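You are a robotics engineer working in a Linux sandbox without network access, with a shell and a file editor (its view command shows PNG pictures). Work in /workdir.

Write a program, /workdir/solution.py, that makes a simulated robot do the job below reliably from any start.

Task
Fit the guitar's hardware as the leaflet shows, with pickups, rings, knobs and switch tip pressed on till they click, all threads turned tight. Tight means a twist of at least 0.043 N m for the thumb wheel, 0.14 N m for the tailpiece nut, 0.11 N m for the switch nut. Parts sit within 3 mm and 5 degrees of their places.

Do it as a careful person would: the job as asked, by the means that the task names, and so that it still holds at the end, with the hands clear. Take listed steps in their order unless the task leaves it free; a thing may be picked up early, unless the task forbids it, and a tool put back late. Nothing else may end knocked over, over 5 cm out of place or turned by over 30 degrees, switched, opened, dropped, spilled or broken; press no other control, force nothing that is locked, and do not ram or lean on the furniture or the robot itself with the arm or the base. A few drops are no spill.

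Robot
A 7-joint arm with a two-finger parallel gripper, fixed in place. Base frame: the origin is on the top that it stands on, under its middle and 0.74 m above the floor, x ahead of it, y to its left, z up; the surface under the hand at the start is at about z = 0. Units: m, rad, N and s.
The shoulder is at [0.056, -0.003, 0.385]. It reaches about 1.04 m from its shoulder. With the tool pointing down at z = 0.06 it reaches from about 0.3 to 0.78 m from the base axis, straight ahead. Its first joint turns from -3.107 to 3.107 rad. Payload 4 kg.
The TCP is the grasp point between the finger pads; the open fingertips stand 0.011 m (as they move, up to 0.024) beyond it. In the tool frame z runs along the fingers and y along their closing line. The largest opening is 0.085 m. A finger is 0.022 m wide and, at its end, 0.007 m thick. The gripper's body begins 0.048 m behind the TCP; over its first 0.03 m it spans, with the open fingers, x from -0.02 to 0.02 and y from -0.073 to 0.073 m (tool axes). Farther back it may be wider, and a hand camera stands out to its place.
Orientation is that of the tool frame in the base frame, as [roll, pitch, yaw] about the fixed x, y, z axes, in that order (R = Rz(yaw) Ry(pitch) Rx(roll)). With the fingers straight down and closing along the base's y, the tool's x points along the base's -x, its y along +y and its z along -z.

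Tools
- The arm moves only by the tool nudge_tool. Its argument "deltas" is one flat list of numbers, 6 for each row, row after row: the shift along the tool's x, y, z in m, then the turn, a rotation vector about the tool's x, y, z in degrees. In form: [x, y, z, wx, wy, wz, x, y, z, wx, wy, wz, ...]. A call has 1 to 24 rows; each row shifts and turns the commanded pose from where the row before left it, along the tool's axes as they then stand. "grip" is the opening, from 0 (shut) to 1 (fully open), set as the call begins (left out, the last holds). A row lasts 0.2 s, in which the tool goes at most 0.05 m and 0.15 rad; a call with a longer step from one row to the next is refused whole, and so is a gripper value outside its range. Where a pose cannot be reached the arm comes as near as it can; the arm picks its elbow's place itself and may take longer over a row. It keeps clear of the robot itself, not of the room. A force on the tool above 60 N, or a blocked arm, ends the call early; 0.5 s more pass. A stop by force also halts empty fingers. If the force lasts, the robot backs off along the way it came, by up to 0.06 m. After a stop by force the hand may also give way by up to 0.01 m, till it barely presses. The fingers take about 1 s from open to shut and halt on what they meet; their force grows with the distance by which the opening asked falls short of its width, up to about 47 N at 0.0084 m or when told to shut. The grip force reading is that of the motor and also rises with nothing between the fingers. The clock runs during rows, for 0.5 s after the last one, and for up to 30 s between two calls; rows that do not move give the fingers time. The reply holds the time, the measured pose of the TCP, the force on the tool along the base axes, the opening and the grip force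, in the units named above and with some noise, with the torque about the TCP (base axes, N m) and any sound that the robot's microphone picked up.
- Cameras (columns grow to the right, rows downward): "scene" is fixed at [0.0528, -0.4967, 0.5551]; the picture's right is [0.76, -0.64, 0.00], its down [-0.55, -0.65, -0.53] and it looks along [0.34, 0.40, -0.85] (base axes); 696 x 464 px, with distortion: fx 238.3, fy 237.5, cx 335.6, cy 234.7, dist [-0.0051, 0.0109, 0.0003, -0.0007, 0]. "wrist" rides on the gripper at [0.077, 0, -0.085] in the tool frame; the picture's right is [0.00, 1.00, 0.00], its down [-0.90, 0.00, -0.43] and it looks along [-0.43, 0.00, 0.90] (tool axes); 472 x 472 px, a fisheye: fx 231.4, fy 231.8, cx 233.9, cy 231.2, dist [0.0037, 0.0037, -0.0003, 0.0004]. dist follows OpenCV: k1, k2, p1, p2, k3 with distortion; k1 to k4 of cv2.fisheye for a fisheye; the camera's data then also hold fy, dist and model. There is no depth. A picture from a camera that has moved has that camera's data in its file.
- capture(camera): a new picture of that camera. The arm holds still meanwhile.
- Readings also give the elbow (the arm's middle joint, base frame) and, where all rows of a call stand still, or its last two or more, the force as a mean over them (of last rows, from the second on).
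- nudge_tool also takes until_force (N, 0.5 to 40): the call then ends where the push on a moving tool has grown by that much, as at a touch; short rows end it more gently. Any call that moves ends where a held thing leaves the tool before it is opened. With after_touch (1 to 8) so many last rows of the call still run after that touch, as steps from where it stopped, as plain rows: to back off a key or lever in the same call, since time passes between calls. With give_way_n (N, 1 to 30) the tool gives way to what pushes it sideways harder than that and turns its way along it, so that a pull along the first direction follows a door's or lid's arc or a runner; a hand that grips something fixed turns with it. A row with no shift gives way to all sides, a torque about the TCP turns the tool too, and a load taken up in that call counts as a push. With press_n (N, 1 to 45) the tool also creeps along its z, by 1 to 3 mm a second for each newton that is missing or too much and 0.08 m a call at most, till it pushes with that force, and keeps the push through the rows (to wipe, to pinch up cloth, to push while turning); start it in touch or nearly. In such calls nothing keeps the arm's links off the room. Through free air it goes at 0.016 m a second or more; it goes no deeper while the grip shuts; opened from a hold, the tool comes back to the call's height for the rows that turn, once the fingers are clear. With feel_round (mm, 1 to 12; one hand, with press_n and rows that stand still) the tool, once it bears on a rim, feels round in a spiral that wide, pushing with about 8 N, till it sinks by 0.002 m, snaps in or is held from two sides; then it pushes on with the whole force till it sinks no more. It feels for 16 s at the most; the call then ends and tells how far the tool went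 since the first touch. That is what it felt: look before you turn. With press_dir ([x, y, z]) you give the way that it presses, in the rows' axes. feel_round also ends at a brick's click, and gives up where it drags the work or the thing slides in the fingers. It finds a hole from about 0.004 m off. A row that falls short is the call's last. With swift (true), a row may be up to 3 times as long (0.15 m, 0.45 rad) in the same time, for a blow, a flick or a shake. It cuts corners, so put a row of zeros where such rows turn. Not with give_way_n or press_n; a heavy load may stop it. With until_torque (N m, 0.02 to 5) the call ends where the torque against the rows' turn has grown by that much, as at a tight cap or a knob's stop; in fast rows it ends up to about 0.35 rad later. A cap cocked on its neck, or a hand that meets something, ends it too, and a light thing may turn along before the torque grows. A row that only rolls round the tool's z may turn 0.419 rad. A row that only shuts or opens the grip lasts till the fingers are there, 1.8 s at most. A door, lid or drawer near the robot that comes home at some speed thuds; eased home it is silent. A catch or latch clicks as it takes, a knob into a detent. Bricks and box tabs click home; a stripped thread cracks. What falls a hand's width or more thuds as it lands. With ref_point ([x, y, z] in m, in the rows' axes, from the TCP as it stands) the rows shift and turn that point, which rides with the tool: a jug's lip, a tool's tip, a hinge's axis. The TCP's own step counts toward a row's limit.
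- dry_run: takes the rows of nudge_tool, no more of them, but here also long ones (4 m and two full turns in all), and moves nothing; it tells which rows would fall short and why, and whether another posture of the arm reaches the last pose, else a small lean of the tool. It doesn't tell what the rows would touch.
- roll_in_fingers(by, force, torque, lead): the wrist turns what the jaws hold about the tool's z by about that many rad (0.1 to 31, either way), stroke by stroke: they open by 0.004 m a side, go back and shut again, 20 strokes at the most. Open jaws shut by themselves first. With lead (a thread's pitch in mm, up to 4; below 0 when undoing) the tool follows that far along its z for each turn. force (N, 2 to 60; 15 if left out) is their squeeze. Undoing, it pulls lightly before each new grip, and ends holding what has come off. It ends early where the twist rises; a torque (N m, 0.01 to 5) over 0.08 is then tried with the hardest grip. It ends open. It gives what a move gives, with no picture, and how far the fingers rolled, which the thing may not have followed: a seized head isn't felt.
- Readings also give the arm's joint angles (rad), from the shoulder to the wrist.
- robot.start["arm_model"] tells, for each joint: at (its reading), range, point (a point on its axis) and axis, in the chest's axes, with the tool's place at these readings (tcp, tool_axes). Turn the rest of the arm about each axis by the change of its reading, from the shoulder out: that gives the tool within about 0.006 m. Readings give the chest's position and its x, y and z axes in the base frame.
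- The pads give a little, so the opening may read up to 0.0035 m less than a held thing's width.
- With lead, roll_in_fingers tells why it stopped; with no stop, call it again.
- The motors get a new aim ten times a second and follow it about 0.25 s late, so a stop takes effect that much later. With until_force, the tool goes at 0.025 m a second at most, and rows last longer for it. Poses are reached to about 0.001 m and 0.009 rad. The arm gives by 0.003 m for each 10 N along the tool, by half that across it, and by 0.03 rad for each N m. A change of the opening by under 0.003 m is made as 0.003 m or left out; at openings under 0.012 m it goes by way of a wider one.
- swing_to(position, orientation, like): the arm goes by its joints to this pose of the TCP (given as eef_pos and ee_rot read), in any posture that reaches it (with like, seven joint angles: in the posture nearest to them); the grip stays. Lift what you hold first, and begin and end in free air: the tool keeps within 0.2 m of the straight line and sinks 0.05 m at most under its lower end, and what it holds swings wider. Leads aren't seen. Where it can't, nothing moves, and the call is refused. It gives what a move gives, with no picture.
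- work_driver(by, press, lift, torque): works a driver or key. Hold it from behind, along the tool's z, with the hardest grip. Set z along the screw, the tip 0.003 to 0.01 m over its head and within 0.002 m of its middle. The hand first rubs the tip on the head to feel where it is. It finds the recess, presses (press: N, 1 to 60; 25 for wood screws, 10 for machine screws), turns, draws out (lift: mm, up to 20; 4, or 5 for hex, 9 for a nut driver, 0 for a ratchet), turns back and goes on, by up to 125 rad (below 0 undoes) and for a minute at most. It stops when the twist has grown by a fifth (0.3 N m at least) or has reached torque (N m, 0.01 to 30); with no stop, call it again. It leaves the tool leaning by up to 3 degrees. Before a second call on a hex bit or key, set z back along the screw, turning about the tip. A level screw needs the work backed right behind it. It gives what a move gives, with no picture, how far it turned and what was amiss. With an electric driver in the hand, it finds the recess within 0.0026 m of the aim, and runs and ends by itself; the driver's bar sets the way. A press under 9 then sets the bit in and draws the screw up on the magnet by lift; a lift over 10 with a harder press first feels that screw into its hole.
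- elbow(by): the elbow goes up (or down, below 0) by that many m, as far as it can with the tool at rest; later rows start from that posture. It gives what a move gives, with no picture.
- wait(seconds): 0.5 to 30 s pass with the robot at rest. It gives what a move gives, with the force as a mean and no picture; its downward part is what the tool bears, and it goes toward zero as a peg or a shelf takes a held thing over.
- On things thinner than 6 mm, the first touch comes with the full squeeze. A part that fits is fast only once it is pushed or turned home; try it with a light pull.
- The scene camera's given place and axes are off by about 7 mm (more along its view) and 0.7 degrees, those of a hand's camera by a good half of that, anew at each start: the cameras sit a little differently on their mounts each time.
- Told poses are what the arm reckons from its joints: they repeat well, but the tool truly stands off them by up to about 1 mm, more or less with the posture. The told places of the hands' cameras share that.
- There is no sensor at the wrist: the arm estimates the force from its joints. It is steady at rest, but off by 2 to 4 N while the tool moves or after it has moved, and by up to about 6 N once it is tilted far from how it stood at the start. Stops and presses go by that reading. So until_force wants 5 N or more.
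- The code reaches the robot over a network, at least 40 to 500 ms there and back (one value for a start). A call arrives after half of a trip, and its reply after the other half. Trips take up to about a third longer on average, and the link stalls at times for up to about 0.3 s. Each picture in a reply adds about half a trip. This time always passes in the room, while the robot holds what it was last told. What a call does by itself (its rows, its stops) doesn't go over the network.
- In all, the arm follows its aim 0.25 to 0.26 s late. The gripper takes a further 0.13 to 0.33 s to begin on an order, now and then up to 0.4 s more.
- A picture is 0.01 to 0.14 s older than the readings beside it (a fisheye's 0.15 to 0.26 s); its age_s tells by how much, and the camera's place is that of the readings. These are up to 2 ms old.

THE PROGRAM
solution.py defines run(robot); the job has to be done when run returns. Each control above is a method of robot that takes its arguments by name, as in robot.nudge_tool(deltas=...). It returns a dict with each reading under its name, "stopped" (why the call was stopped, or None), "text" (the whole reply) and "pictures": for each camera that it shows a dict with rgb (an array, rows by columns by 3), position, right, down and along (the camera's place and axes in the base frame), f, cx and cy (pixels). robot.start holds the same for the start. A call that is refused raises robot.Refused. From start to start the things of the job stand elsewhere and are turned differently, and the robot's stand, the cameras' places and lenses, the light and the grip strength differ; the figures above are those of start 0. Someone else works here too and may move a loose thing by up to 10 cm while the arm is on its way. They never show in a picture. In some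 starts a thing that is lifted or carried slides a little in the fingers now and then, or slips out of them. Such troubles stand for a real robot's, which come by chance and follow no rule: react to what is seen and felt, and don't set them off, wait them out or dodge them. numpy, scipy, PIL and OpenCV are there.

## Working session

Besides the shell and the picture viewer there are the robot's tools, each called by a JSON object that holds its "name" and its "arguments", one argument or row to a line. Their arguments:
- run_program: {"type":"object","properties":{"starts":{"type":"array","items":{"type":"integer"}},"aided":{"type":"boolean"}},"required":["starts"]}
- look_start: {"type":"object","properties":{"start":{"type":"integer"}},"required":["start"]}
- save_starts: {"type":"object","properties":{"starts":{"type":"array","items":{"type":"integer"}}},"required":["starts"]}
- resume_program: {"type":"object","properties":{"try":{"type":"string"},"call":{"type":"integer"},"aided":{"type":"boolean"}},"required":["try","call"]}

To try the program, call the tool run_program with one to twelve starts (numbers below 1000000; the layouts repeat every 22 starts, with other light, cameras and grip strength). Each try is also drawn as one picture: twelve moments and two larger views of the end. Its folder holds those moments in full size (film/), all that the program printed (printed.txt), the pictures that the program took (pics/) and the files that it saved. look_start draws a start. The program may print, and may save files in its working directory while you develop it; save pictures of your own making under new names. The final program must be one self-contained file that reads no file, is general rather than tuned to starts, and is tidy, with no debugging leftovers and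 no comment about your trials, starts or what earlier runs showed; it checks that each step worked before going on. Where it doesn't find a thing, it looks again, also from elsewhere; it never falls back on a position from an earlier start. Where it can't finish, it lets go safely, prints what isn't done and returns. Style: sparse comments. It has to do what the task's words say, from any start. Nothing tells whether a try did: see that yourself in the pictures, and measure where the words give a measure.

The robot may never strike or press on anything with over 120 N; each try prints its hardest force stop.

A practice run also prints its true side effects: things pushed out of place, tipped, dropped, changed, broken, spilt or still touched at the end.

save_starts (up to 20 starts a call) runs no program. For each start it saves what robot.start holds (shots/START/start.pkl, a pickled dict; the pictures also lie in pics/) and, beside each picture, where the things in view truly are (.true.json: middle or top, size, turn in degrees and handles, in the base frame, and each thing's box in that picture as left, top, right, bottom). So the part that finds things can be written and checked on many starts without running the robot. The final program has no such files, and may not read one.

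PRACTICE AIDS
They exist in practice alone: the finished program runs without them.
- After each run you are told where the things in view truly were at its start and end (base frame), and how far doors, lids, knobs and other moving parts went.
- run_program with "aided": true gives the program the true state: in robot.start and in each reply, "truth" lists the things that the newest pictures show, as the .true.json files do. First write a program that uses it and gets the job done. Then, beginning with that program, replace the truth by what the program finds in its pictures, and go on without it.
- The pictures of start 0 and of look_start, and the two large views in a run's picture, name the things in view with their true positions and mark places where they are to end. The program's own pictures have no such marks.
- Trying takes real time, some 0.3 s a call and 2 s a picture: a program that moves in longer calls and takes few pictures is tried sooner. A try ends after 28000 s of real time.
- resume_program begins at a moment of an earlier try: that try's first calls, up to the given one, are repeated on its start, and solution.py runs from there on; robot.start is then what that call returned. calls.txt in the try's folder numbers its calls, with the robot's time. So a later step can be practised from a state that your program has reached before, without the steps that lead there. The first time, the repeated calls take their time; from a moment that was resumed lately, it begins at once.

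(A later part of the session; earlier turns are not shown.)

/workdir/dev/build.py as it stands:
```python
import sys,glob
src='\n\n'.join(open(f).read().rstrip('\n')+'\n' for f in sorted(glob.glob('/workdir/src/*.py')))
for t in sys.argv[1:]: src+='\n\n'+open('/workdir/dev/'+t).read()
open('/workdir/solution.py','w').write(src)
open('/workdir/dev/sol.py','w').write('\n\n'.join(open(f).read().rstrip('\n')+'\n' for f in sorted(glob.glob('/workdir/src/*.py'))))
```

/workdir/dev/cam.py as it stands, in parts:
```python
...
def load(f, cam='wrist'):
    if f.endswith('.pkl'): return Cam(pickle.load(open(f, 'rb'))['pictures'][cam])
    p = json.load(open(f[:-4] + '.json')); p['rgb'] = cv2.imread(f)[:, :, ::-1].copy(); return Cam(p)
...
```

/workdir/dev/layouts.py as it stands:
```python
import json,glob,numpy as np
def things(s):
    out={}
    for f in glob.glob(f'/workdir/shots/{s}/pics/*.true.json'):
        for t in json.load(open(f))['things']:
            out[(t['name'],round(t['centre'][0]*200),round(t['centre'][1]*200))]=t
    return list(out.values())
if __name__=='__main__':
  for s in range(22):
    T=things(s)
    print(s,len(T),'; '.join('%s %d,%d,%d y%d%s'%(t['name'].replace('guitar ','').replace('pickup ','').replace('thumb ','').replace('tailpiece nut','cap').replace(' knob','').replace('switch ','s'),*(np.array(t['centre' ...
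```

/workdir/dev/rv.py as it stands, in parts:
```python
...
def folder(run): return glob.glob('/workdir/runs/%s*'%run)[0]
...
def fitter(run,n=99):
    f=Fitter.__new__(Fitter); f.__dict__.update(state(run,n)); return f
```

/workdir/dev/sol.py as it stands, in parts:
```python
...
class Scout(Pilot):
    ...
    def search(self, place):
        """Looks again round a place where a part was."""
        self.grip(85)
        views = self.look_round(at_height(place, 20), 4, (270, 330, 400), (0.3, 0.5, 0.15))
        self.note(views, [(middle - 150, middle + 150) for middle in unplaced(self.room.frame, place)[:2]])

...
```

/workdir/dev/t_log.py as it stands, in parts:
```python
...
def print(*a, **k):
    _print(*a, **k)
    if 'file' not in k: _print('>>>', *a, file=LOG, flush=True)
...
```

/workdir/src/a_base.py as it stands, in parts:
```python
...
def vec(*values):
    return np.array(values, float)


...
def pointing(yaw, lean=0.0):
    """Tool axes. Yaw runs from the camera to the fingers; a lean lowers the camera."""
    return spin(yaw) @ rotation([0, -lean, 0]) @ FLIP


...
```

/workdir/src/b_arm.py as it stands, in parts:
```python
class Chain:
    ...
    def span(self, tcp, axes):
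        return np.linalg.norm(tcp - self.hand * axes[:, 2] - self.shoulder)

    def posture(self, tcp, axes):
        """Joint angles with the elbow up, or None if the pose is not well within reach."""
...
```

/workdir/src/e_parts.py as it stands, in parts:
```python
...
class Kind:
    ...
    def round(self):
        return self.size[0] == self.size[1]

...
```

```bash
cd /workdir; cat runs/026_start2/log.txt | cut -c1-170; python dev/layouts.py | cut -c1-520 | head -8
```

```text
[38 60s] guitar [303.2 -79.2   0.1] mount [-3.2 -0.3 -0.8  6.2 -1.5  3.2] gains [8.8 9.3 9.9]
[113 183s] noted 22 views 17s rail parts rail 0.54 [-135. -230.    4.] up 1.00 2 17 lack [] weak []
[113 183s] JOB 0 thumb wheel
[129 254s] inspect thumb wheel 0.61 [-146. -191.   11.] up 1.00 -> thumb wheel 0.67 [-147. -191.   11.] up 1.00 err [-0.1 -0.5  0. ] dyaw 0 tilt 0
[129 254s] pick [-255.    10.3] w 19 30
[145 282s] held err [ 0.7 -0.1  0.5] dyaw 0 tilt 10 exp tilt 10
[151 293s] put on [-164.8   10.4]
[157 301s] touch 7.1 home 3.8 lean 6 
[199 441s] touch 4.0 home 3.8 lean 6 
[220 489s] touch 3.8 home 3.8 lean 5 
[230 512s] JOB 1 thumb wheel
[245 560s] inspect thumb wheel 0.58 [-135. -156.   19.] up 1.00 -> thumb wheel 0.65 [-135. -156.   19.] up 1.00 err [ 0.3 -0.   0. ] dyaw 0 tilt 0
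[245 560s] pick [-240.    15.5] w 19 30
[260 588s] held err [0.8 0.7 0.3] dyaw 0 tilt 16 exp tilt 15
[266 599s] put on [-165.    15.6]
[272 607s] touch 7.0 home 3.8 lean 16 
[316 746s] touch 3.8 home 3.8 lean 16 
[336 791s] touch 3.7 home 3.8 lean 15 
[350 818s] JOB 2 tailpiece
[366 838s] inspect tailpiece 0.59 [ 184. -353.    6.] up 1.00 -> tailpiece 0.59 [ 184. -352.    6.] up 1.00 err [-0.1 -0.5  0. ] dyaw 0 tilt 0
[366 838s] pick [82.5  5.7] w 18 29
[384 868s] held err [-0.1  0.4  0. ] dyaw -0 tilt 6 exp tilt 6
[394 885s] put on [-179.9    5.7]
[400 894s] touch -0.2 home -0.2 lean 10 
[401 895s] JOB 3 tailpiece nut
[417 918s] inspect tailpiece nut 0.46 [-257. -385.    6.] up 1.00 -> tailpiece nut 0.50 [-256. -385.    6.] up 1.00 err [ 0.6  0.  -0.5] dyaw 0 tilt 0
[417 918s] pick [90.   2.3] w 20 31
[434 945s] held err [ 0.   0.4 -0.2] dyaw 0 tilt 3 exp tilt 2
[440 954s] put on [-149.9    2.3]
[446 961s] touch 17.7 home 12.3 lean 6 
[500 1157s] touch 11.9 home 12.3 lean 6 
[524 1206s] touch 11.7 home 12.3 lean 6 
>>> Trying again: the tailpiece nut is not home
[545 1238s] touch 11.8 home 12.3 lean 6 
[568 1288s] touch 11.9 home 12.3 lean 6 
>>> Trying again: the tailpiece nut is not home
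[590 1328s] touch 11.9 home 12.3 lean 6 
[612 1376s] touch 11.9 home 12.3 lean 6 
[626 1402s] JOB 4 tailpiece nut
[642 1425s] inspect tailpiece nut 0.39 [-347. -339.    6.] up 1.00 -> tailpiece nut 0.43 [-346. -339.    6.] up 1.00 err [ 0.6 -0.4 -0.5] dyaw 0 tilt 0
[642 1425s] pick [75.  10.3] w 20 31
[658 1451s] held err [-0.1  0.4 -0.4] dyaw 0 tilt 10 exp tilt 10
[667 1464s] put on [-150.1   10.3]
[672 1470s] touch 17.7 home 12.3 lean 10 
[726 1661s] touch 11.7 home 12.3 lean 10 
[747 1707s] touch 11.9 home 12.3 lean 10 
[757 1729s] JOB 5 bridge
[773 1749s] inspect bridge 0.34 [193. -96.   6.] up 1.00 -> bridge 0.45 [193. -96.   6.] up 1.00 err [0.2 0.2 0. ] dyaw -0 tilt 0
[773 1749s] pick [-111.3   10.3] w 14 25
[792 1772s] held err [0.3 0.1 0.5] dyaw -0 tilt 11 exp tilt 10
[798 1783s] put on [-180.1   10.3]
[804 1791s] touch 9.9 home 9.8 lean 10 
[805 1792s] JOB 6 silver pickup
[821 1812s] inspect silver pickup 0.58 [156. 434.  13.] up 1.00 -> silver pickup 0.50 [156. 435.  13.] up 1.00 err [ 0.6 -0.2  0. ] dyaw 0 tilt 0
[821 1812s] pick [-65.9  10.3] w 38 49
[837 1833s] held err [-0.8 -0.1 -0.2] dyaw -0 tilt 10 exp tilt 10
[843 1843s] put on [-179.8   10.1]
[849 1851s] touch -12.7 home -13.8 lean 10 
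[858 1861s] touch -13.8 home -13.8 lean 10 clicked
[859 1863s] JOB 7 black pickup
[875 1886s] inspect black pickup 0.70 [-228.  486.   13.] up 1.00 -> black pickup 0.73 [-227.  487.   13.] up 1.00 err [0.3 0.  0. ] dyaw -0 tilt 0
[875 1886s] pick [-124.1   10.3] w 38 49
[891 1915s] held err [-0.1 -0.4 -0.1] dyaw -0 tilt 10 exp tilt 10
[898 1927s] put on [-179.6   10.3]
[904 1935s] touch -12.9 home -13.8 lean 10 
[913 1946s] touch -13.9 home -13.8 lean 10 clicked
[914 1947s] JOB 8 pickup ring
[930 1968s] inspect pickup ring 0.78 [ 100. -191.    4.] up 1.00 -> pickup ring 0.78 [ 100. -191.    4.] up 1.00 err [ 0.3 -0.   0. ] dyaw 0 tilt 0
[930 1968s] pick [88.1 10.3] w 47 58
[946 1990s] held err [ 0.1  0.1 -0.1] dyaw -0 tilt 10 exp tilt 10
[954 2015s] put on [-181.    10.6]
[960 2023s] touch 0.8 home -0.2 lean 10 
[974 2039s] touch None home -0.2 lean 10 
>>> Trying again: the pickup ring is not home
[982 2050s] touch 0.3 home -0.2 lean 10 
[996 2068s] touch 0.7 home -0.2 lean 10 
>>> Trying again: the pickup ring is not home
[1004 2079s] touch 1.2 home -0.2 lean 10 
[1018 2098s] touch None home -0.2 lean 10 
>>> Trying again: the pickup ring is not home
[1026 2109s] touch 0.6 home -0.2 lean 10 
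[1040 2128s] touch None home -0.2 lean 10 
>>> Trying again: the pickup ring is not home
[1048 2140s] touch 1.0 home -0.2 lean 10 
[1062 2158s] touch None home -0.2 lean 10 
>>> Trying again: the pickup ring is not home
[1070 2169s] touch 0.5 home -0.2 lean 10 
[1084 2186s] touch -1.4 home -0.2 lean 10 
>>> Trying again: the pickup ring is not home
[1096 2203s] touch -0.3 home -0.2 lean 10 
[1105 2214s] touch -0.5 home -0.2 lean 10 clicked
[1106 2216s] JOB 9 pickup ring
[1122 2240s] inspect pickup ring 0.52 [  14. -211.    4.] up 1.00 -> pickup ring 0.62 [  14. -211.    4.] up 1.00 err [-0.2 -0.6  0. ] dyaw 0 tilt 0
[1138 2261s] inspect pickup ring 0.62 [  14. -211.    4.] up 1.00 -> pickup ring 0.63 [  14. -212.    4.] up 1.00 err [-0.2 -0.7  0. ] dyaw -0 tilt 0
[1154 2282s] inspect pickup ring 0.63 [  14. -212.    4.] up 1.00 -> pickup ring 0.62 [  14. -211.    4.] up 1.00 err [-0.2 -0.7  0. ] dyaw 0 tilt 0
[1170 2304s] inspect pickup ring 0.62 [  14. -211.    4.] up 1.00 -> pickup ring 0.60 [  14. -211.    4.] up 1.00 err [-0.1 -0.7  0. ] dyaw 0 tilt 0
[1186 2325s] inspect pickup ring 0.60 [  14. -211.    4.] up 1.00 -> pickup ring 0.63 [  14. -211.    4.] up 1.00 err [-0.2 -0.6  0. ] dyaw 0 tilt 0
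[1202 2346s] inspect pickup ring 0.63 [  14. -211.    4.] up 1.00 -> pickup ring 0.64 [  14. -211.    4.] up 1.00 err [-0.1 -0.7  0. ] dyaw 0 tilt 0
[1218 2368s] inspect pickup ring 0.64 [  14. -211.    4.] up 1.00 -> pickup ring 0.60 [  14. -211.    4.] up 1.00 err [-0.3 -0.7  0. ] dyaw 0 tilt 0
[1234 2389s] inspect pickup ring 0.60 [  14. -211.    4.] up 1.00 -> pickup ring 0.62 [  14. -211.    4.] up 1.00 err [-0.2 -0.7  0. ] dyaw -0 tilt 0
[1303 2516s] noted 20 views 9s rail parts rail 0.54 [-135. -230.    4.] up 1.00 2 8 lack [] weak []
[1319 2548s] inspect pickup ring 0.54 [  14. -211.    4.] up 1.00 -> pickup ring 0.62 [  14. -211.    4.] up 1.00 err [-0.  -0.7  0. ] dyaw 0 tilt 0
[1335 2569s] inspect pickup ring 0.62 [  14. -211.    4.] up 1.00 -> pickup ring 0.64 [  14. -212.    4.] up 1.00 err [-0.2 -0.7  0. ] dyaw 0 tilt 0
[1351 2590s] inspect pickup ring 0.64 [  14. -212.    4.] up 1.00 -> pickup ring 0.60 [  14. -212.    4.] up 1.00 err [-0.1 -0.9  0. ] dyaw 0 tilt 0
[1367 2617s] inspect pickup ring 0.60 [  14. -212.    4.] up 1.00 -> pickup ring 0.62 [  14. -212.    4.] up 1.00 err [-0.2 -0.8  0. ] dyaw -0 tilt 0
[1383 2638s] inspect pickup ring 0.62 [  14. -212.    4.] up 1.00 -> pickup ring 0.64 [  14. -211.    4.] up 1.00 err [-0.1 -0.5  0. ] dyaw 0 tilt 0
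[1399 2659s] inspect pickup ring 0.64 [  14. -211.    4.] up 1.00 -> pickup ring 0.62 [  14. -211.    4.] up 1.00 err [-0.1 -0.7  0. ] dyaw 0 tilt 0
[1415 2681s] inspect pickup ring 0.62 [  14. -211.    4.] up 1.00 -> pickup ring 0.64 [  14. -212.    4.] up 1.00 err [-0.2 -0.7  0. ] dyaw 0 tilt 0
[1431 2702s] inspect pickup ring 0.64 [  14. -212.    4.] up 1.00 -> pickup ring 0.63 [  14. -211.    4.] up 1.00 err [-0.2 -0.7  0. ] dyaw 0 tilt 0
[1431 2702s] turn to 9.2
[1452 2745s] register [25.2  2.2  9.2]
[1526 2863s] noted 22 views 10s rail parts rail 0.54 [-135. -230.    4.] up 1.00 2 8 lack [] weak []
[1542 2899s] inspect pickup ring 0.68 [  15. -211.    4.] up 1.00 -> pickup ring 0.80 [  15. -211.    4.] up 1.00 err [ 0.3 -0.5  0. ] dyaw -0 tilt 0
[1558 2932s] inspect pickup ring 0.80 [  15. -211.    4.] up 1.00 -> pickup ring 0.80 [  15. -211.    4.] up 1.00 err [ 0.4 -0.5  0. ] dyaw -0 tilt 0
[1574 2958s] inspect pickup ring 0.80 [  15. -211.    4.] up 1.00 -> pickup ring 0.79 [  15. -211.    4.] up 1.00 err [ 0.3 -0.4  0. ] dyaw -0 tilt 0
[1590 2992s] inspect pickup ring 0.79 [  15. -211.    4.] up 1.00 -> pickup ring 0.80 [  15. -211.    4.] up 1.00 err [ 0.4 -0.5  0. ] dyaw -0 tilt 0
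[1606 3025s] inspect pickup ring 0.80 [  15. -211.    4.] up 1.00 -> pickup ring 0.80 [  15. -211.    4.] up 1.00 err [ 0.3 -0.5  0. ] dyaw 0 tilt 0
[1622 3051s] inspect pickup ring 0.80 [  15. -211.    4.] up 1.00 -> pickup ring 0.79 [  15. -211.    4.] up 1.00 err [ 0.4 -0.5  0. ] dyaw 0 tilt 0
[1638 3084s] inspect pickup ring 0.79 [  15. -211.    4.] up 1.00 -> pickup ring 0.79 [  15. -211.    4.] up 1.00 err [ 0.3 -0.4  0. ] dyaw 0 tilt 0
[1654 3118s] inspect pickup ring 0.79 [  15. -211.    4.] up 1.00 -> pickup ring 0.78 [  15. -211.    4.] up 1.00 err [ 0.3 -0.5  0. ] dyaw -0 tilt 0
[1654 3118s] turn to -9.2
[1676 3177s] register [-30.8   4.3  -8.1]
[1695 3222s] register [-34.4   4.5  -9.1]
[1763 3344s] noted 20 views 10s rail parts rail 0.54 [-135. -230.    4.] up 1.00 2 8 lack [] weak ['gold knob 0.32 [ -59. -255.    8.] up 1.00', 'gold knob 0.20 [ -75. -1
[1779 3381s] inspect pickup ring 0.75 [  14. -212.    4.] up 1.00 -> pickup ring 0.80 [  15. -211.    4.] up 1.00 err [ 0.3 -0.4  0. ] dyaw -0 tilt 0
[1779 3381s] pick [-171.   -0.] w 9.5 20.5
[1801 3414s] put down pickup ring 1.00 [  70. -250.    4.] up 1.00
[1817 3436s] inspect pickup ring 1.00 [  70. -250.    4.] up 1.00 -> pickup ring 0.79 [  71. -251.    4.] up 1.00 err [0.2 0.2 0. ] dyaw -0 tilt 0
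[1817 3436s] pick [-259.1   15.5] w 47 58
[1833 3461s] held err [ 0.3 -0.6 -0. ] dyaw 0 tilt 15 exp tilt 15
[1839 3473s] put on [-189.1   15.3]
[1849 3485s] touch 0.9 home -0.2 lean 15 
[1859 3499s] touch 1.0 home -0.2 lean 15 clicked
[1860 3500s] turn to 0.0
[1881 3543s] register [-8.2  2.6  0.2]
[1881 3543s] JOB 10 switch plate
[1896 3572s] inspect switch plate 0.79 [-135. -256.   18.] up 1.00 -> switch plate 0.77 [-135. -256.   18.] up 1.00 err [ 0.5 -0.3  0. ] dyaw 0 tilt 0
[1896 3572s] pick [-255.     5.7] w 36 47
[1919 3608s] held err [0.4 0.3 0.3] dyaw 0 tilt 5 exp tilt 6
[1925 3621s] put on [-194.7    5.6]
[1931 3629s] touch -0.3 home -0.2 lean 2 
[1932 3631s] JOB 11 switch nut
[1948 3653s] inspect switch nut 0.60 [-135. -306.   20.] up 1.00 -> switch nut 0.62 [-135. -306.   20.] up 1.00 err [ 0.5 -0.1  0. ] dyaw 0 tilt 0
[1948 3653s] pick [-255.   -0.] w 21 32
[1964 3678s] held err [-0.6 -0.4  0.7] dyaw 0 tilt 0 exp tilt 0
[1970 3690s] put on [-194.8   -0.2]
[1976 3698s] touch 14.0 home 3.8 lean 2 
[2028 3891s] touch 3.6 home 3.8 lean 2 
[2052 3941s] touch 3.6 home 3.8 lean 2 
[2062 3964s] JOB 12 switch tip
[2078 3991s] inspect switch tip 0.48 [-294. -285.    6.] up 0.00 -> switch tip 0.66 [-294. -285.    6.] up 0.00 
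[2078 3991s] pick [12.8  5.7] w 12.000000000000002 23.0
[2097 4029s] put down switch tip 1.00 [-270. -370.    6.] up 0.00
[2113 4051s] inspect switch tip 1.00 [-270. -370.    6.] up 0.00 -> switch tip 0.62 [-269. -366.    6.] up 0.00 
[2113 4051s] pick [-11.5 -57.3] w 12.000000000000004 23.000000000000004
[2129 4082s] held  exp tilt 33
[2132 4085s] held  exp tilt 33
[2135 4089s] held  exp tilt 33
[2138 4094s] held  exp tilt 33
[2141 4100s] held  exp tilt 33
[2144 4107s] held  exp tilt 33
[2144 4107s] register [-8.   2.7  0.2]
[2150 4118s] put on [-194.5   32.7]
[2155 4126s] touch 18.9 home 18 lean 0 
[2164 4136s] touch 18.0 home 18 lean 0 clicked
[2165 4137s] JOB 13 gold knob
[2180 4164s] inspect gold knob 0.32 [ -59. -255.    8.] up 1.00 -> gold knob 0.64 [ -58. -254.    8.] up 1.00 err [ 0.2 -0.5  0. ] dyaw 0 tilt 0
[2180 4164s] pick [15.  20.6] w 25 36
[2196 4197s] held err [ 0.1  0.5 -0.1] dyaw 0 tilt 21 exp tilt 21
[2202 4209s] put on [-179.7   20.7]
[2208 4216s] touch 3.1 home 1.8 lean 21 
[2219 4229s] touch 2.1 home 1.8 lean 21 clicked
[2220 4230s] JOB 14 gold knob
[2236 4267s] inspect gold knob 0.20 [ -75. -155.    8.] up 1.00 -> gold knob 0.64 [ -70. -156.    8.] up 1.00 err [ 0.4 -0.2  0. ] dyaw 0 tilt 0
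[2236 4267s] pick [30.  25.8] w 25 36
[2252 4297s] held err [ 0.5 -0.6  0.6] dyaw 0 tilt 26 exp tilt 26
[2255 4306s] held err [ 0.  -0.2  0.5] dyaw 0 tilt 26 exp tilt 26
[2258 4313s] held err [ 0.4 -0.4  0.3] dyaw 0 tilt 25 exp tilt 26
[2258 4313s] register [-8.1  2.7  0.2]
[2266 4325s] put on [-149.8   25.9]
[2272 4332s] touch 3.4 home 1.8 lean 26 
[2281 4342s] touch 2.1 home 1.8 lean 26 clicked
[2282 4344s] JOB 15 black knob
[2298 4376s] inspect black knob 0.72 [-287. -212.    8.] up 1.00 -> black knob 0.64 [-287. -212.    8.] up 1.00 err [ 0.7 -0.5  0. ] dyaw 0 tilt 0
[2298 4376s] pick [75.  20.6] w 25 36
[2314 4408s] held err [ 0.4  0.  -0.4] dyaw 0 tilt 21 exp tilt 21
[2326 4432s] put on [-135.4   20.5]
[2336 4444s] touch 3.2 home 1.8 lean 21 
[2345 4454s] touch 1.8 home 1.8 lean 20 clicked
[2346 4456s] JOB 16 black knob
[2362 4478s] inspect black knob 0.67 [ -50. -319.    8.] up 1.00 -> black knob 0.72 [ -50. -319.    8.] up 1.00 err [ 0.9 -0.2  0. ] dyaw 0 tilt 0
[2362 4478s] pick [ 0.  15.5] w 25 36
[2378 4511s] held err [-0.7 -0.7 -0.6] dyaw 0 tilt 16 exp tilt 15
[2386 4527s] put on [-134.7   16.1]
[2394 4537s] touch 3.2 home 1.8 lean 15 
[2403 4547s] touch 1.9 home 1.8 lean 16 clicked
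>>> Not done: [] cpu 99 MB 327
0 16 bridge 505,-92,6 y169; pickup 111,411,13 y-80; pickup 251,387,13 y37; tailpiece 483,-374,6 y-3; ring 403,-220,4 y-2; ring 320,-236,4 y-20; snut 164,-350,16 y-92 T28; splate 168,-285,18 y90; cap 22,-250,7 y146; cap -16,-347,7 y6; wheel 168,-185,19 y-90; wheel 168,-235,19 y-90; tone 500,-203,8 y-100; tone 254,-345,8 y-55; volume 233,-185,8 y-90; volume 71,-484,8 y-124
1 16 bridge 505,-174,6 y-14; pickup 164,430,13 y-82; pickup 400,493,13 y107; tailpiece 472,-357,6 y-1; ring 403,-170,4 y-2; ring 398,-342,4 y6; snut 168,-284,20 y-102; splate 168,-235,18 y90; cap 106,-218,7 y-175; cap 30,-324,7 y-10; wheel 168,-135,19 y-90; wheel 168,-186,19 y-87; tone 327,-202,8 y-92; tone 231,-212,8 y-82; volume 233,-135,8 y-90; volume 103,-448,8 y-146
2 16 bridge 496,-175,6 y-21; pickup 75,407,13 y-34; pickup 458,356,13 y-156; tailpiece 488,-431,6 y172; ring 403,-270,4 y-2; ring 318,-290,4 y9; snut 168,-385,20 y-90; splate 168,-335,18 y90; cap 47,-465,7 y57; cap -43,-418,7 y-20; wheel 168,-235,19 y-90; wheel 157,-270,11 y-84; tone 16,-291,8 y-21; tone 253,-398,8 y-84; volume 233,-235,8 y-90; volume 245,-333,8 y-123
3 16 bridge 492,-248,6 y-19; pickup 41,271,13 y-76; pickup 240,359,13 y57; tailpiece 496,-455,6 y158; ring 403,-270,4 y-2; ring 320,-397,4 y-20; snut 168,-385,20 y-90; splate 168,-335,18 y90; cap 52,-398,7 y-161; cap 88,-281,7 y94; wheel 172,-246,16 y-84 T34; wheel 168,-285,19 y-90; tone 512,-340,8 y-81; tone 162,-429,8 y-63; volume 23,-486,8 y149; volume 231,-229,8 y-105
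4 16 bridge 494,-168,6 y2; pickup 289,410,13 y94; pickup 63,319,13 y-46; tailpiece 499,-386,6 y14; ring 403,-220,4 y-2; ring 422,-357,4 y12; snut 168,-335,20 y-90; splate 168,-285,18 y90; cap 43,-363,7 y-81; cap 231,-348,7 y-124; wheel 168,-185,19 y-90; wheel 156,-233,15 y-90 T32; tone 243,-292,8 y-82; tone 499,-283,8 y163; volume 233,-185,8 y-90; volume 64,-406,8 y-157
5 16 bridge 502,-355,6 y21; pickup 356,129,13 y98; pickup 154,129,13 y47; tailpiece 490,-675,6 y14; ring 403,-470,4 y-2; ring 499,-484,4 y-3; snut 168,-585,20 y-90; splate 168,-535,18 y90; cap 48,-652,7 y-83; cap 8,-602,7 y-156; wheel 168,-435,19 y-90; wheel 168,-485,19 y-90; tone 247,-505,8 y-52; tone 3,-514,8 y-178; volume 233,-435,8 y-90; volume 89,-732,8 y-64
6 16 bridge 468,-180,6 y1; pickup 171,446,13 y46; pickup 282,525,13 y113; tailpiece 492,-425,6 y6; ring 403,-170,4 y-2; ring 291,-231,4 y-8; snut 168,-285,20 y-90; splate 168,-235,18 y90; stip 3,-284,6 y-17 T90; cap 121,-248,7 y62; cap -48,-213,7 y43; wheel 154,-144,11 y-90; wheel 168,-185,19 y-90; tone 498,-16,8 y28; volume 509,-154,8 y-175; volume 228,-248,8 y-118
7 16 bridge 505,-237,6 y1; pickup 190,330,13 y-79; pickup 283,330,13 y72; tailpiece 493,-507,6 y164; ring 403,-270,4 y-2; ring 272,-309,4 y-16; snut 168,-385,20 y-90; splate 168,-335,18 y90; cap 100,-588,7 y68; cap 5,-450,7 y103; wheel 168,-235,19 y-90; wheel 165,-270,15 y-93 T26; tone 9,-235,8 y-69; tone 345,-355,8 y-103; volume 92,-300,8 y-80; volume 492,-336,8 y-81
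```

```bash
cd /workdir; ls runs/026_start7 | head -30; grep -n "^ *77[789]" runs/026_start7/calls.txt | cut -c1-600; python - <<'E'
import pickle,numpy as np
d=pickle.load(open('shots/7/start.pkl','rb')); print(d['arm_model'])
E
```

```text
calls.txt
film
film.png
log.txt
pics
printed.txt
shots.pkl
solution.py
state00.pkl
state01.pkl
state02.pkl
state03.pkl
state04.pkl
state05.pkl
state06.pkl
state07.pkl
state08.pkl
state09.pkl
state99.pkl
trace.txt
777:777 1763.4 s nudge_tool
778:778 1766.5 s nudge_tool
779:779 1767.4 s nudge_tool
{'at': [-1.06378, 0.34296, 0.08482, 1.63747, -0.03089, 1.16221, -1.98549], 'range': [[-3.05433, 3.05433], [-2.19911, 2.19911], [-3.05433, 3.05433], [0.03491, 2.53073], [-3.05433, 3.05433], [-2.04204, 2.04204], [-3.05433, 3.05433]], 'point': [[0.06, 0.0, -0.1283], [0.0553, -0.0026, 0.0], [0.0841, -0.0676, 0.1982], [0.1242, -0.1268, 0.3961], [0.2071, -0.2992, 0.3131], [0.2465, -0.3881, 0.2711], [0.2466, -0.3881, 0.1036]], 'axis': [[0.0, 0.0, 1.0], [0.8742, 0.4855, 0.0], [-0.1633, 0.294, -0.9417], [0.9098, 0.4141, -0.0285], [-0.3699, 0.8399, 0.3972], [0.9152, 0.4031, -0.0002], [0.0001, 0.0002, 1.0]], 'slides': [False, False, False, False, False, False, False], 'tcp': [0.2466, -0.3881, -0.0384], 'tool_axes': [[-1.0, -0.0002, 0.0001], [-0.0002, 1.0, -0.0002], [-0.0001, -0.0002, -1.0]]}
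```

```bash
cd /workdir; cat > tmp/j4.py <<'E'
import sys,re; sys.path.insert(0,'dev')
from rv import *
for run in ['026_start%d'%i for i in (0,2,3,4,5,7,8,13,19,20)]:
    f=fitter(run); out=[]
    for l in open(folder(run)+'/trace.txt'):
        m=re.search(r'\[\s*([-\d.]+)\s+([-\d.]+)\s+([-\d.]+)\s*\] \[\s*([-\d.]+)\s+([-\d.]+)\s*\] F',l)
        if m and 'touch>lower' in l:
            v=list(map(float,m.groups())); tcp=vec(*v[:3]); ax=pointing(*np.radians(v[3:]))
            q=f.chain.posture(tcp,ax)
            out.append((round(f.chain.span(tcp,ax)), None if q is None else round(q[3],3), l.split()[0]))
    print(run,sorted(out)[:12], [o for o in out if o[2]=='778'])
E
python dev/build.py; python tmp/j4.py; grep -h "stops so far" runs/026_*/trace.txt | grep "stopped in" | cut -c1-330; tail -5 runs/026_start7/printed.txt
```

```text
779 1767 fasten>lift nudge 4  [353.9  75.8  88.4] [-180.4    5.1] F [-0.4 -0.5 -0.4] w 0.0 36N ['stops so far: 1, the hardest at 286 N', 'stopped in row 2: the force on the tool passed its limit at 286 N (the readings are from after the stop); the ']
815 1831 put_on>lower>move nudge 9 {'until_force': 6} [300.2 -79.   72.9] [-180.1   10. ] F [-0.8 -0.5  2.1] w 37.9 46N ['stops so far: 1, the hardest at 286 N', 'stopped in row 9: the force on the tool changed by as much as was asked; the commanded pose now lies on the ro']
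817 1850 put_on>lower>move nudge 2 {'until_force': 6} [300.5 -79.3  72.7] [-180.4   10.1] F [-3.8 -0.2  2.4] w 37.9 45N ['stops so far: 1, the hardest at 286 N', 'stopped in row 2: the force on the tool changed by as much as was asked; the commanded pose now lies on the ro']
819 1868 put_on>lower>move nudge 2 {'until_force': 6} [300.  -79.1  72.2] [-181.4    9.7] F [-1.2  2.6  1.4] w 37.9 45N ['stops so far: 1, the hardest at 286 N', 'stopped in row 2: the force on the tool changed by as much as was asked; the commanded pose now lies on the ro']
827 1880 fasten>touch>lower>move nudge 12 {'until_force': 6} [296.2 -79.5  81.7] [-180.2   10.1] F [-1.   0.8  2.2] w 0.0 36N ['stops so far: 1, the hardest at 286 N', 'stopped in row 11: the force on the tool changed by as much as was asked; the commanded pose now lies on the r']
837 1892 fasten>touch>lower>move nudge 5 {'until_force': 6} [296.5 -79.1  80.7] [-180.2   10.4] F [-3.1 -0.1  2.1] w 0.0 36N ['stops so far: 1, the hardest at 286 N', 'stopped in row 5: the force on the tool changed by as much as was asked; the commanded pose now lies on the ro']
876 1968 put_on>lower>move nudge 9 {'until_force': 6} [300.   17.   72.9] [-179.8   10.2] F [-1.7 -0.4  3.1] w 37.9 38N ['stops so far: 1, the hardest at 286 N', 'stopped in row 9: the force on the tool changed by as much as was asked; the commanded pose now lies on the ro']
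877 1975 put_on>push nudge 4 {'press_n': 8, 'feel_round': 3} [299.7  17.8  73. ] [-180.4   10. ] F [-0.6 -1.5  1.8] w 37.9 39N ['the tool went since the first touch: [-0.0002, 0.0011, 0.0004]', 'stops so far: 1, the hardest at 286 N', 'stopped in row 4: it sank and bears again, or is held from two sides; the commanded pose is no
878 1977 put_on>lower>move nudge 2 {'until_force': 6} [299.9  17.8  73. ] [-180.4   10. ] F [-0.9 -0.9  2.1] w 37.9 38N ['stops so far: 1, the hardest at 286 N', 'stopped in row 2: the force on the tool changed by as much as was asked; the commanded pose now lies on the ro']
880 1995 put_on>lower>move nudge 2 {'until_force': 6} [298.9  18.   72.8] [-179.7    8.9] F [-2.4  0.4  0.6] w 37.9 38N ['stops so far: 1, the hardest at 286 N', 'stopped in row 2: the force on the tool changed by as much as was asked; the commanded pose now lies on the ro']
892 2012 fasten>touch>lower>move nudge 12 {'until_force': 6} [296.2  16.5  82. ] [-180.3   10.2] F [-1.6  0.2  1.8] w 0.0 36N ['stops so far: 1, the hardest at 286 N', 'stopped in row 11: the force on the tool changed by as much as was asked; the commanded pose now lies on the r']
905 2028 fasten>touch>lower>move nudge 6 {'until_force': 6} [296.2  17.4  80.6] [-180.2   10.3] F [-2.2  0.5  1.7] w 0.0 36N ['stops so far: 1, the hardest at 286 N', 'stopped in row 6: the force on the tool changed by as much as was asked; the commanded pose now lies on the ro']
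958 2108 fasten>touch>lower>move nudge 11 {'until_force': 6} [295.9 -79.3  75.9] [-180.    10.2] F [-1.1 -0.3  2.7] w 41.2 0N ['stops so far: 1, the hardest at 286 N', 'stopped in row 11: the force on the tool changed by as much as was asked; the commanded pose now lies on the r']
962 2114 fasten>lift nudge 3  [295.4 -79.5  82.4] [-180.    10.3] F [-1.3  1.  -0.6] w 38.8 0N ['stops so far: 1, the hardest at 286 N', 'stopped in row 3: the held thing left the tool; the commanded pose is now the measured one']
972 2126 fasten>touch>lower>move nudge 5 {'until_force': 6} [296.  -79.   74.9] [-179.9   10.4] F [-1.9  0.3  2.7] w 41.6 0N ['stops so far: 1, the hardest at 286 N', 'stopped in row 5: the force on the tool changed by as much as was asked; the commanded pose now lies on the ro']
1120 2444 fasten>touch>lower>move nudge 11 {'until_force': 6} [303.1  15.4  74.9] [-169.6   10.3] F [-2.1  0.   2.5] w 41.2 0N ['stops so far: 1, the hardest at 286 N', 'stopped in row 11: the force on the tool changed by as much as was asked; the commanded pose now lies on the r']
1128 2455 fasten>lift nudge 3  [302.9  15.6  74.9] [-169.6   10.4] F [-2.  -0.2  0.6] w 41.6 0N ['stops so far: 1, the hardest at 286 N', 'stopped in row 3: the held thing left the tool; the commanded pose is now the measured one']
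1134 2462 fasten>touch>lower>move nudge 5 {'until_force': 6} [303.5  15.5  74.8] [-169.6   10.4] F [-1.4  0.   2.9] w 41.6 1N ['stops so far: 1, the hardest at 286 N', 'stopped in row 5: the force on the tool changed by as much as was asked; the commanded pose now lies on the ro']
1142 2474 fasten>touch>lower>move nudge 11 {'until_force': 6} [303.1  15.4  74.9] [-169.6   10.4] F [-0.9 -0.1  3. ] w 41.6 0N ['stops so far: 1, the hardest at 286 N', 'stopped in row 10: the force on the tool changed by as much as was asked; the commanded pose now lies on the r']
1150 2486 fasten>lift nudge 3  [303.6  14.2  75.2] [-169.7   10.1] F [-1.  -0.2 -0.1] w 41.2 12N ['stops so far: 1, the hardest at 286 N', 'stopped in row 3: the held thing left the tool; the commanded pose is now the measured one']
1156 2494 fasten>touch>lower>move nudge 5 {'until_force': 6} [303.6  15.4  75. ] [-169.6   10.2] F [-2.4  0.8  2.5] w 41.6 0N ['stops so far: 1, the hardest at 286 N', 'stopped in row 5: the force on the tool changed by as much as was asked; the commanded pose now lies on the ro']
1164 2506 fasten>touch>lower>move nudge 11 {'until_force': 6} [303.3  15.4  74.5] [-169.6   10.1] F [-1.2 -0.1  1.8] w 42.4 2N ['stops so far: 1, the hardest at 286 N', 'stopped in row 11: the force on the tool changed by as much as was asked; the commanded pose now lies on the r']
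1172 2517 fasten>lift nudge 3  [303.7  14.8  75.3] [-169.7   10.3] F [-0.8 -0.3 -0.2] w 41.6 39N ['stops so far: 1, the hardest at 286 N', 'stopped in row 3: the held thing left the tool; the commanded pose is now the measured one']
1186 2535 fasten>touch>lower>move nudge 11 {'until_force': 6} [303.8  15.7  76.5] [-169.3   10. ] F [-1.4  0.5  2. ] w 41.6 0N ['stops so far: 1, the hardest at 286 N', 'stopped in row 11: the force on the tool changed by as much as was asked; the commanded pose now lies on the r']
1190 2541 fasten>press>push nudge 4 {'press_n': 45} [303.9  14.7  69.9] [-169.5    9. ] F [-1.6  3.3  6.4] w 42.8 7N ['stops so far: 1, the hardest at 286 N', 'stopped in row 4: the held thing left the tool; the commanded pose is now the measured one']
1193 2546 fasten>press nudge 2  [304.4  14.7  69.8] [-169.6    8.6] F [-1.9  3.5  9.4] w 42.8 5N ['stops so far: 1, the hardest at 286 N', 'stopped in row 2: the held thing left the tool; the commanded pose is now the measured one']
1203 2558 fasten>touch>lower>move nudge 6 {'until_force': 6} [302.6  16.6  71.1] [-169.2   10.8] F [-1.5  1.3  1.3] w 41.2 1N ['stops so far: 1, the hardest at 286 N', 'stopped in row 6: the force on the tool changed by as much as was asked; the commanded pose now lies on the ro']
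    best, best_yaw = np.full(edges.shape[:2], -1.0), np.zeros(edges.shape[:2])
                             ^^^^^^^^^^^
AttributeError: 'float' object has no attribute 'shape'

Not done: ['pickup ring', 'switch plate', 'switch nut', 'switch tip', 'gold knob', 'gold knob', 'black knob', 'black knob'] cpu 53 MB 326Traceback (most recent call last):
  File "/workdir/tmp/j4.py", line 11, in <module>
    print(run,sorted(out)[:12], [o for o in out if o[2]=='778'])
              ~~~~~~^^^^^
TypeError: '>' not supported between instances of 'float' and 'NoneType'
```

```bash
cd /workdir; sed -i 's/None if q is None/-1 if q is None/; s/sorted(out)\[:12\]/sorted(out)[:5]/' tmp/j4.py; python tmp/j4.py | sed 's/np.float64//g'; grep -h "^779" runs/026_start7/trace.txt; tail -c 700 runs/026_start7/calls.txt
```

```text
026_start0 [(287, (2.39), '285'), (288, -1, '351'), (288, (2.388), '330'), (293, (2.37), '973'), (294, (2.368), '840')] []
026_start2 [(254, (2.496), '2208'), (255, (2.494), '2219'), (275, (2.428), '2345'), (276, (2.427), '2336'), (277, (2.422), '2272')] []
026_start3 [(256, (2.49), '1472'), (256, (2.49), '1481'), (275, (2.428), '1591'), (276, (2.425), '1532'), (276, (2.428), '1604')] []
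026_start4 [(289, (2.384), '422'), (289, (2.386), '357'), (290, (2.382), '399'), (292, (2.374), '1059'), (292, (2.376), '1046')] []
026_start5 [(290, (2.381), '348'), (291, (2.378), '287'), (291, (2.379), '326'), (294, (2.368), '587'), (294, (2.368), '639')] []
026_start7 [(285, (2.396), '645'), (286, (2.393), '723'), (287, (2.39), '701'), (291, (2.377), '892'), (292, (2.375), '905')] [(301, (2.347), '778')]
026_start8 [(254, (2.496), '1348'), (256, (2.49), '1334'), (260, (2.479), '1257'), (261, (2.474), '1267'), (261, (2.474), '1412')] []
026_start13 [(284, (2.4), '690'), (284, (2.401), '669'), (284, (2.401), '775'), (284, (2.402), '729'), (284, (2.403), '617')] []
026_start19 [(285, (2.397), '376'), (286, (2.395), '396'), (286, (2.396), '330'), (329, (2.258), '166'), (329, (2.259), '236')] []
026_start20 [(288, -1, '431'), (289, (2.384), '369'), (289, (2.385), '411'), (312, (2.312), '491'), (325, (2.268), '596')] []
779 1767 fasten>lift nudge 4  [353.9  75.8  88.4] [-180.4    5.1] F [-0.4 -0.5 -0.4] w 0.0 36N ['stops so far: 1, the hardest at 286 N', 'stopped in row 2: the force on the tool passed its limit at 286 N (the readings are from after the stop); the ']
ool
1187 2536.4 s nudge_tool
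1188 2537.8 s nudge_tool
1189 2539.3 s nudge_tool
1190 2541.4 s nudge_tool
1191 2542.5 s nudge_tool
1192 2543.5 s nudge_tool
1193 2545.7 s nudge_tool
1194 2546.9 s nudge_tool
1195 2547.8 s nudge_tool
1196 2548.9 s nudge_tool
1197 2549.9 s swing_to
1198 2551.0 s nudge_tool
1199 2552.3 s nudge_tool
1200 2553.6 s nudge_tool
1201 2554.8 s nudge_tool
1202 2556.1 s nudge_tool
1203 2558.1 s nudge_tool
1204 2559.6 s nudge_tool
1205 2560.8 s nudge_tool
1206 2562.5 s nudge_tool
1207 2563.8 s nudge_tool
1208 2564.9 s swing_to
1209 2566.0 s nudge_tool
1210 2567.3 s nudge_tool
1211 2570.3 s nudge_tool
1212 2571.9 s nudge_tool
1213 2573.6 s nudge_tool
1214 2575.1 s nudge_tool
```

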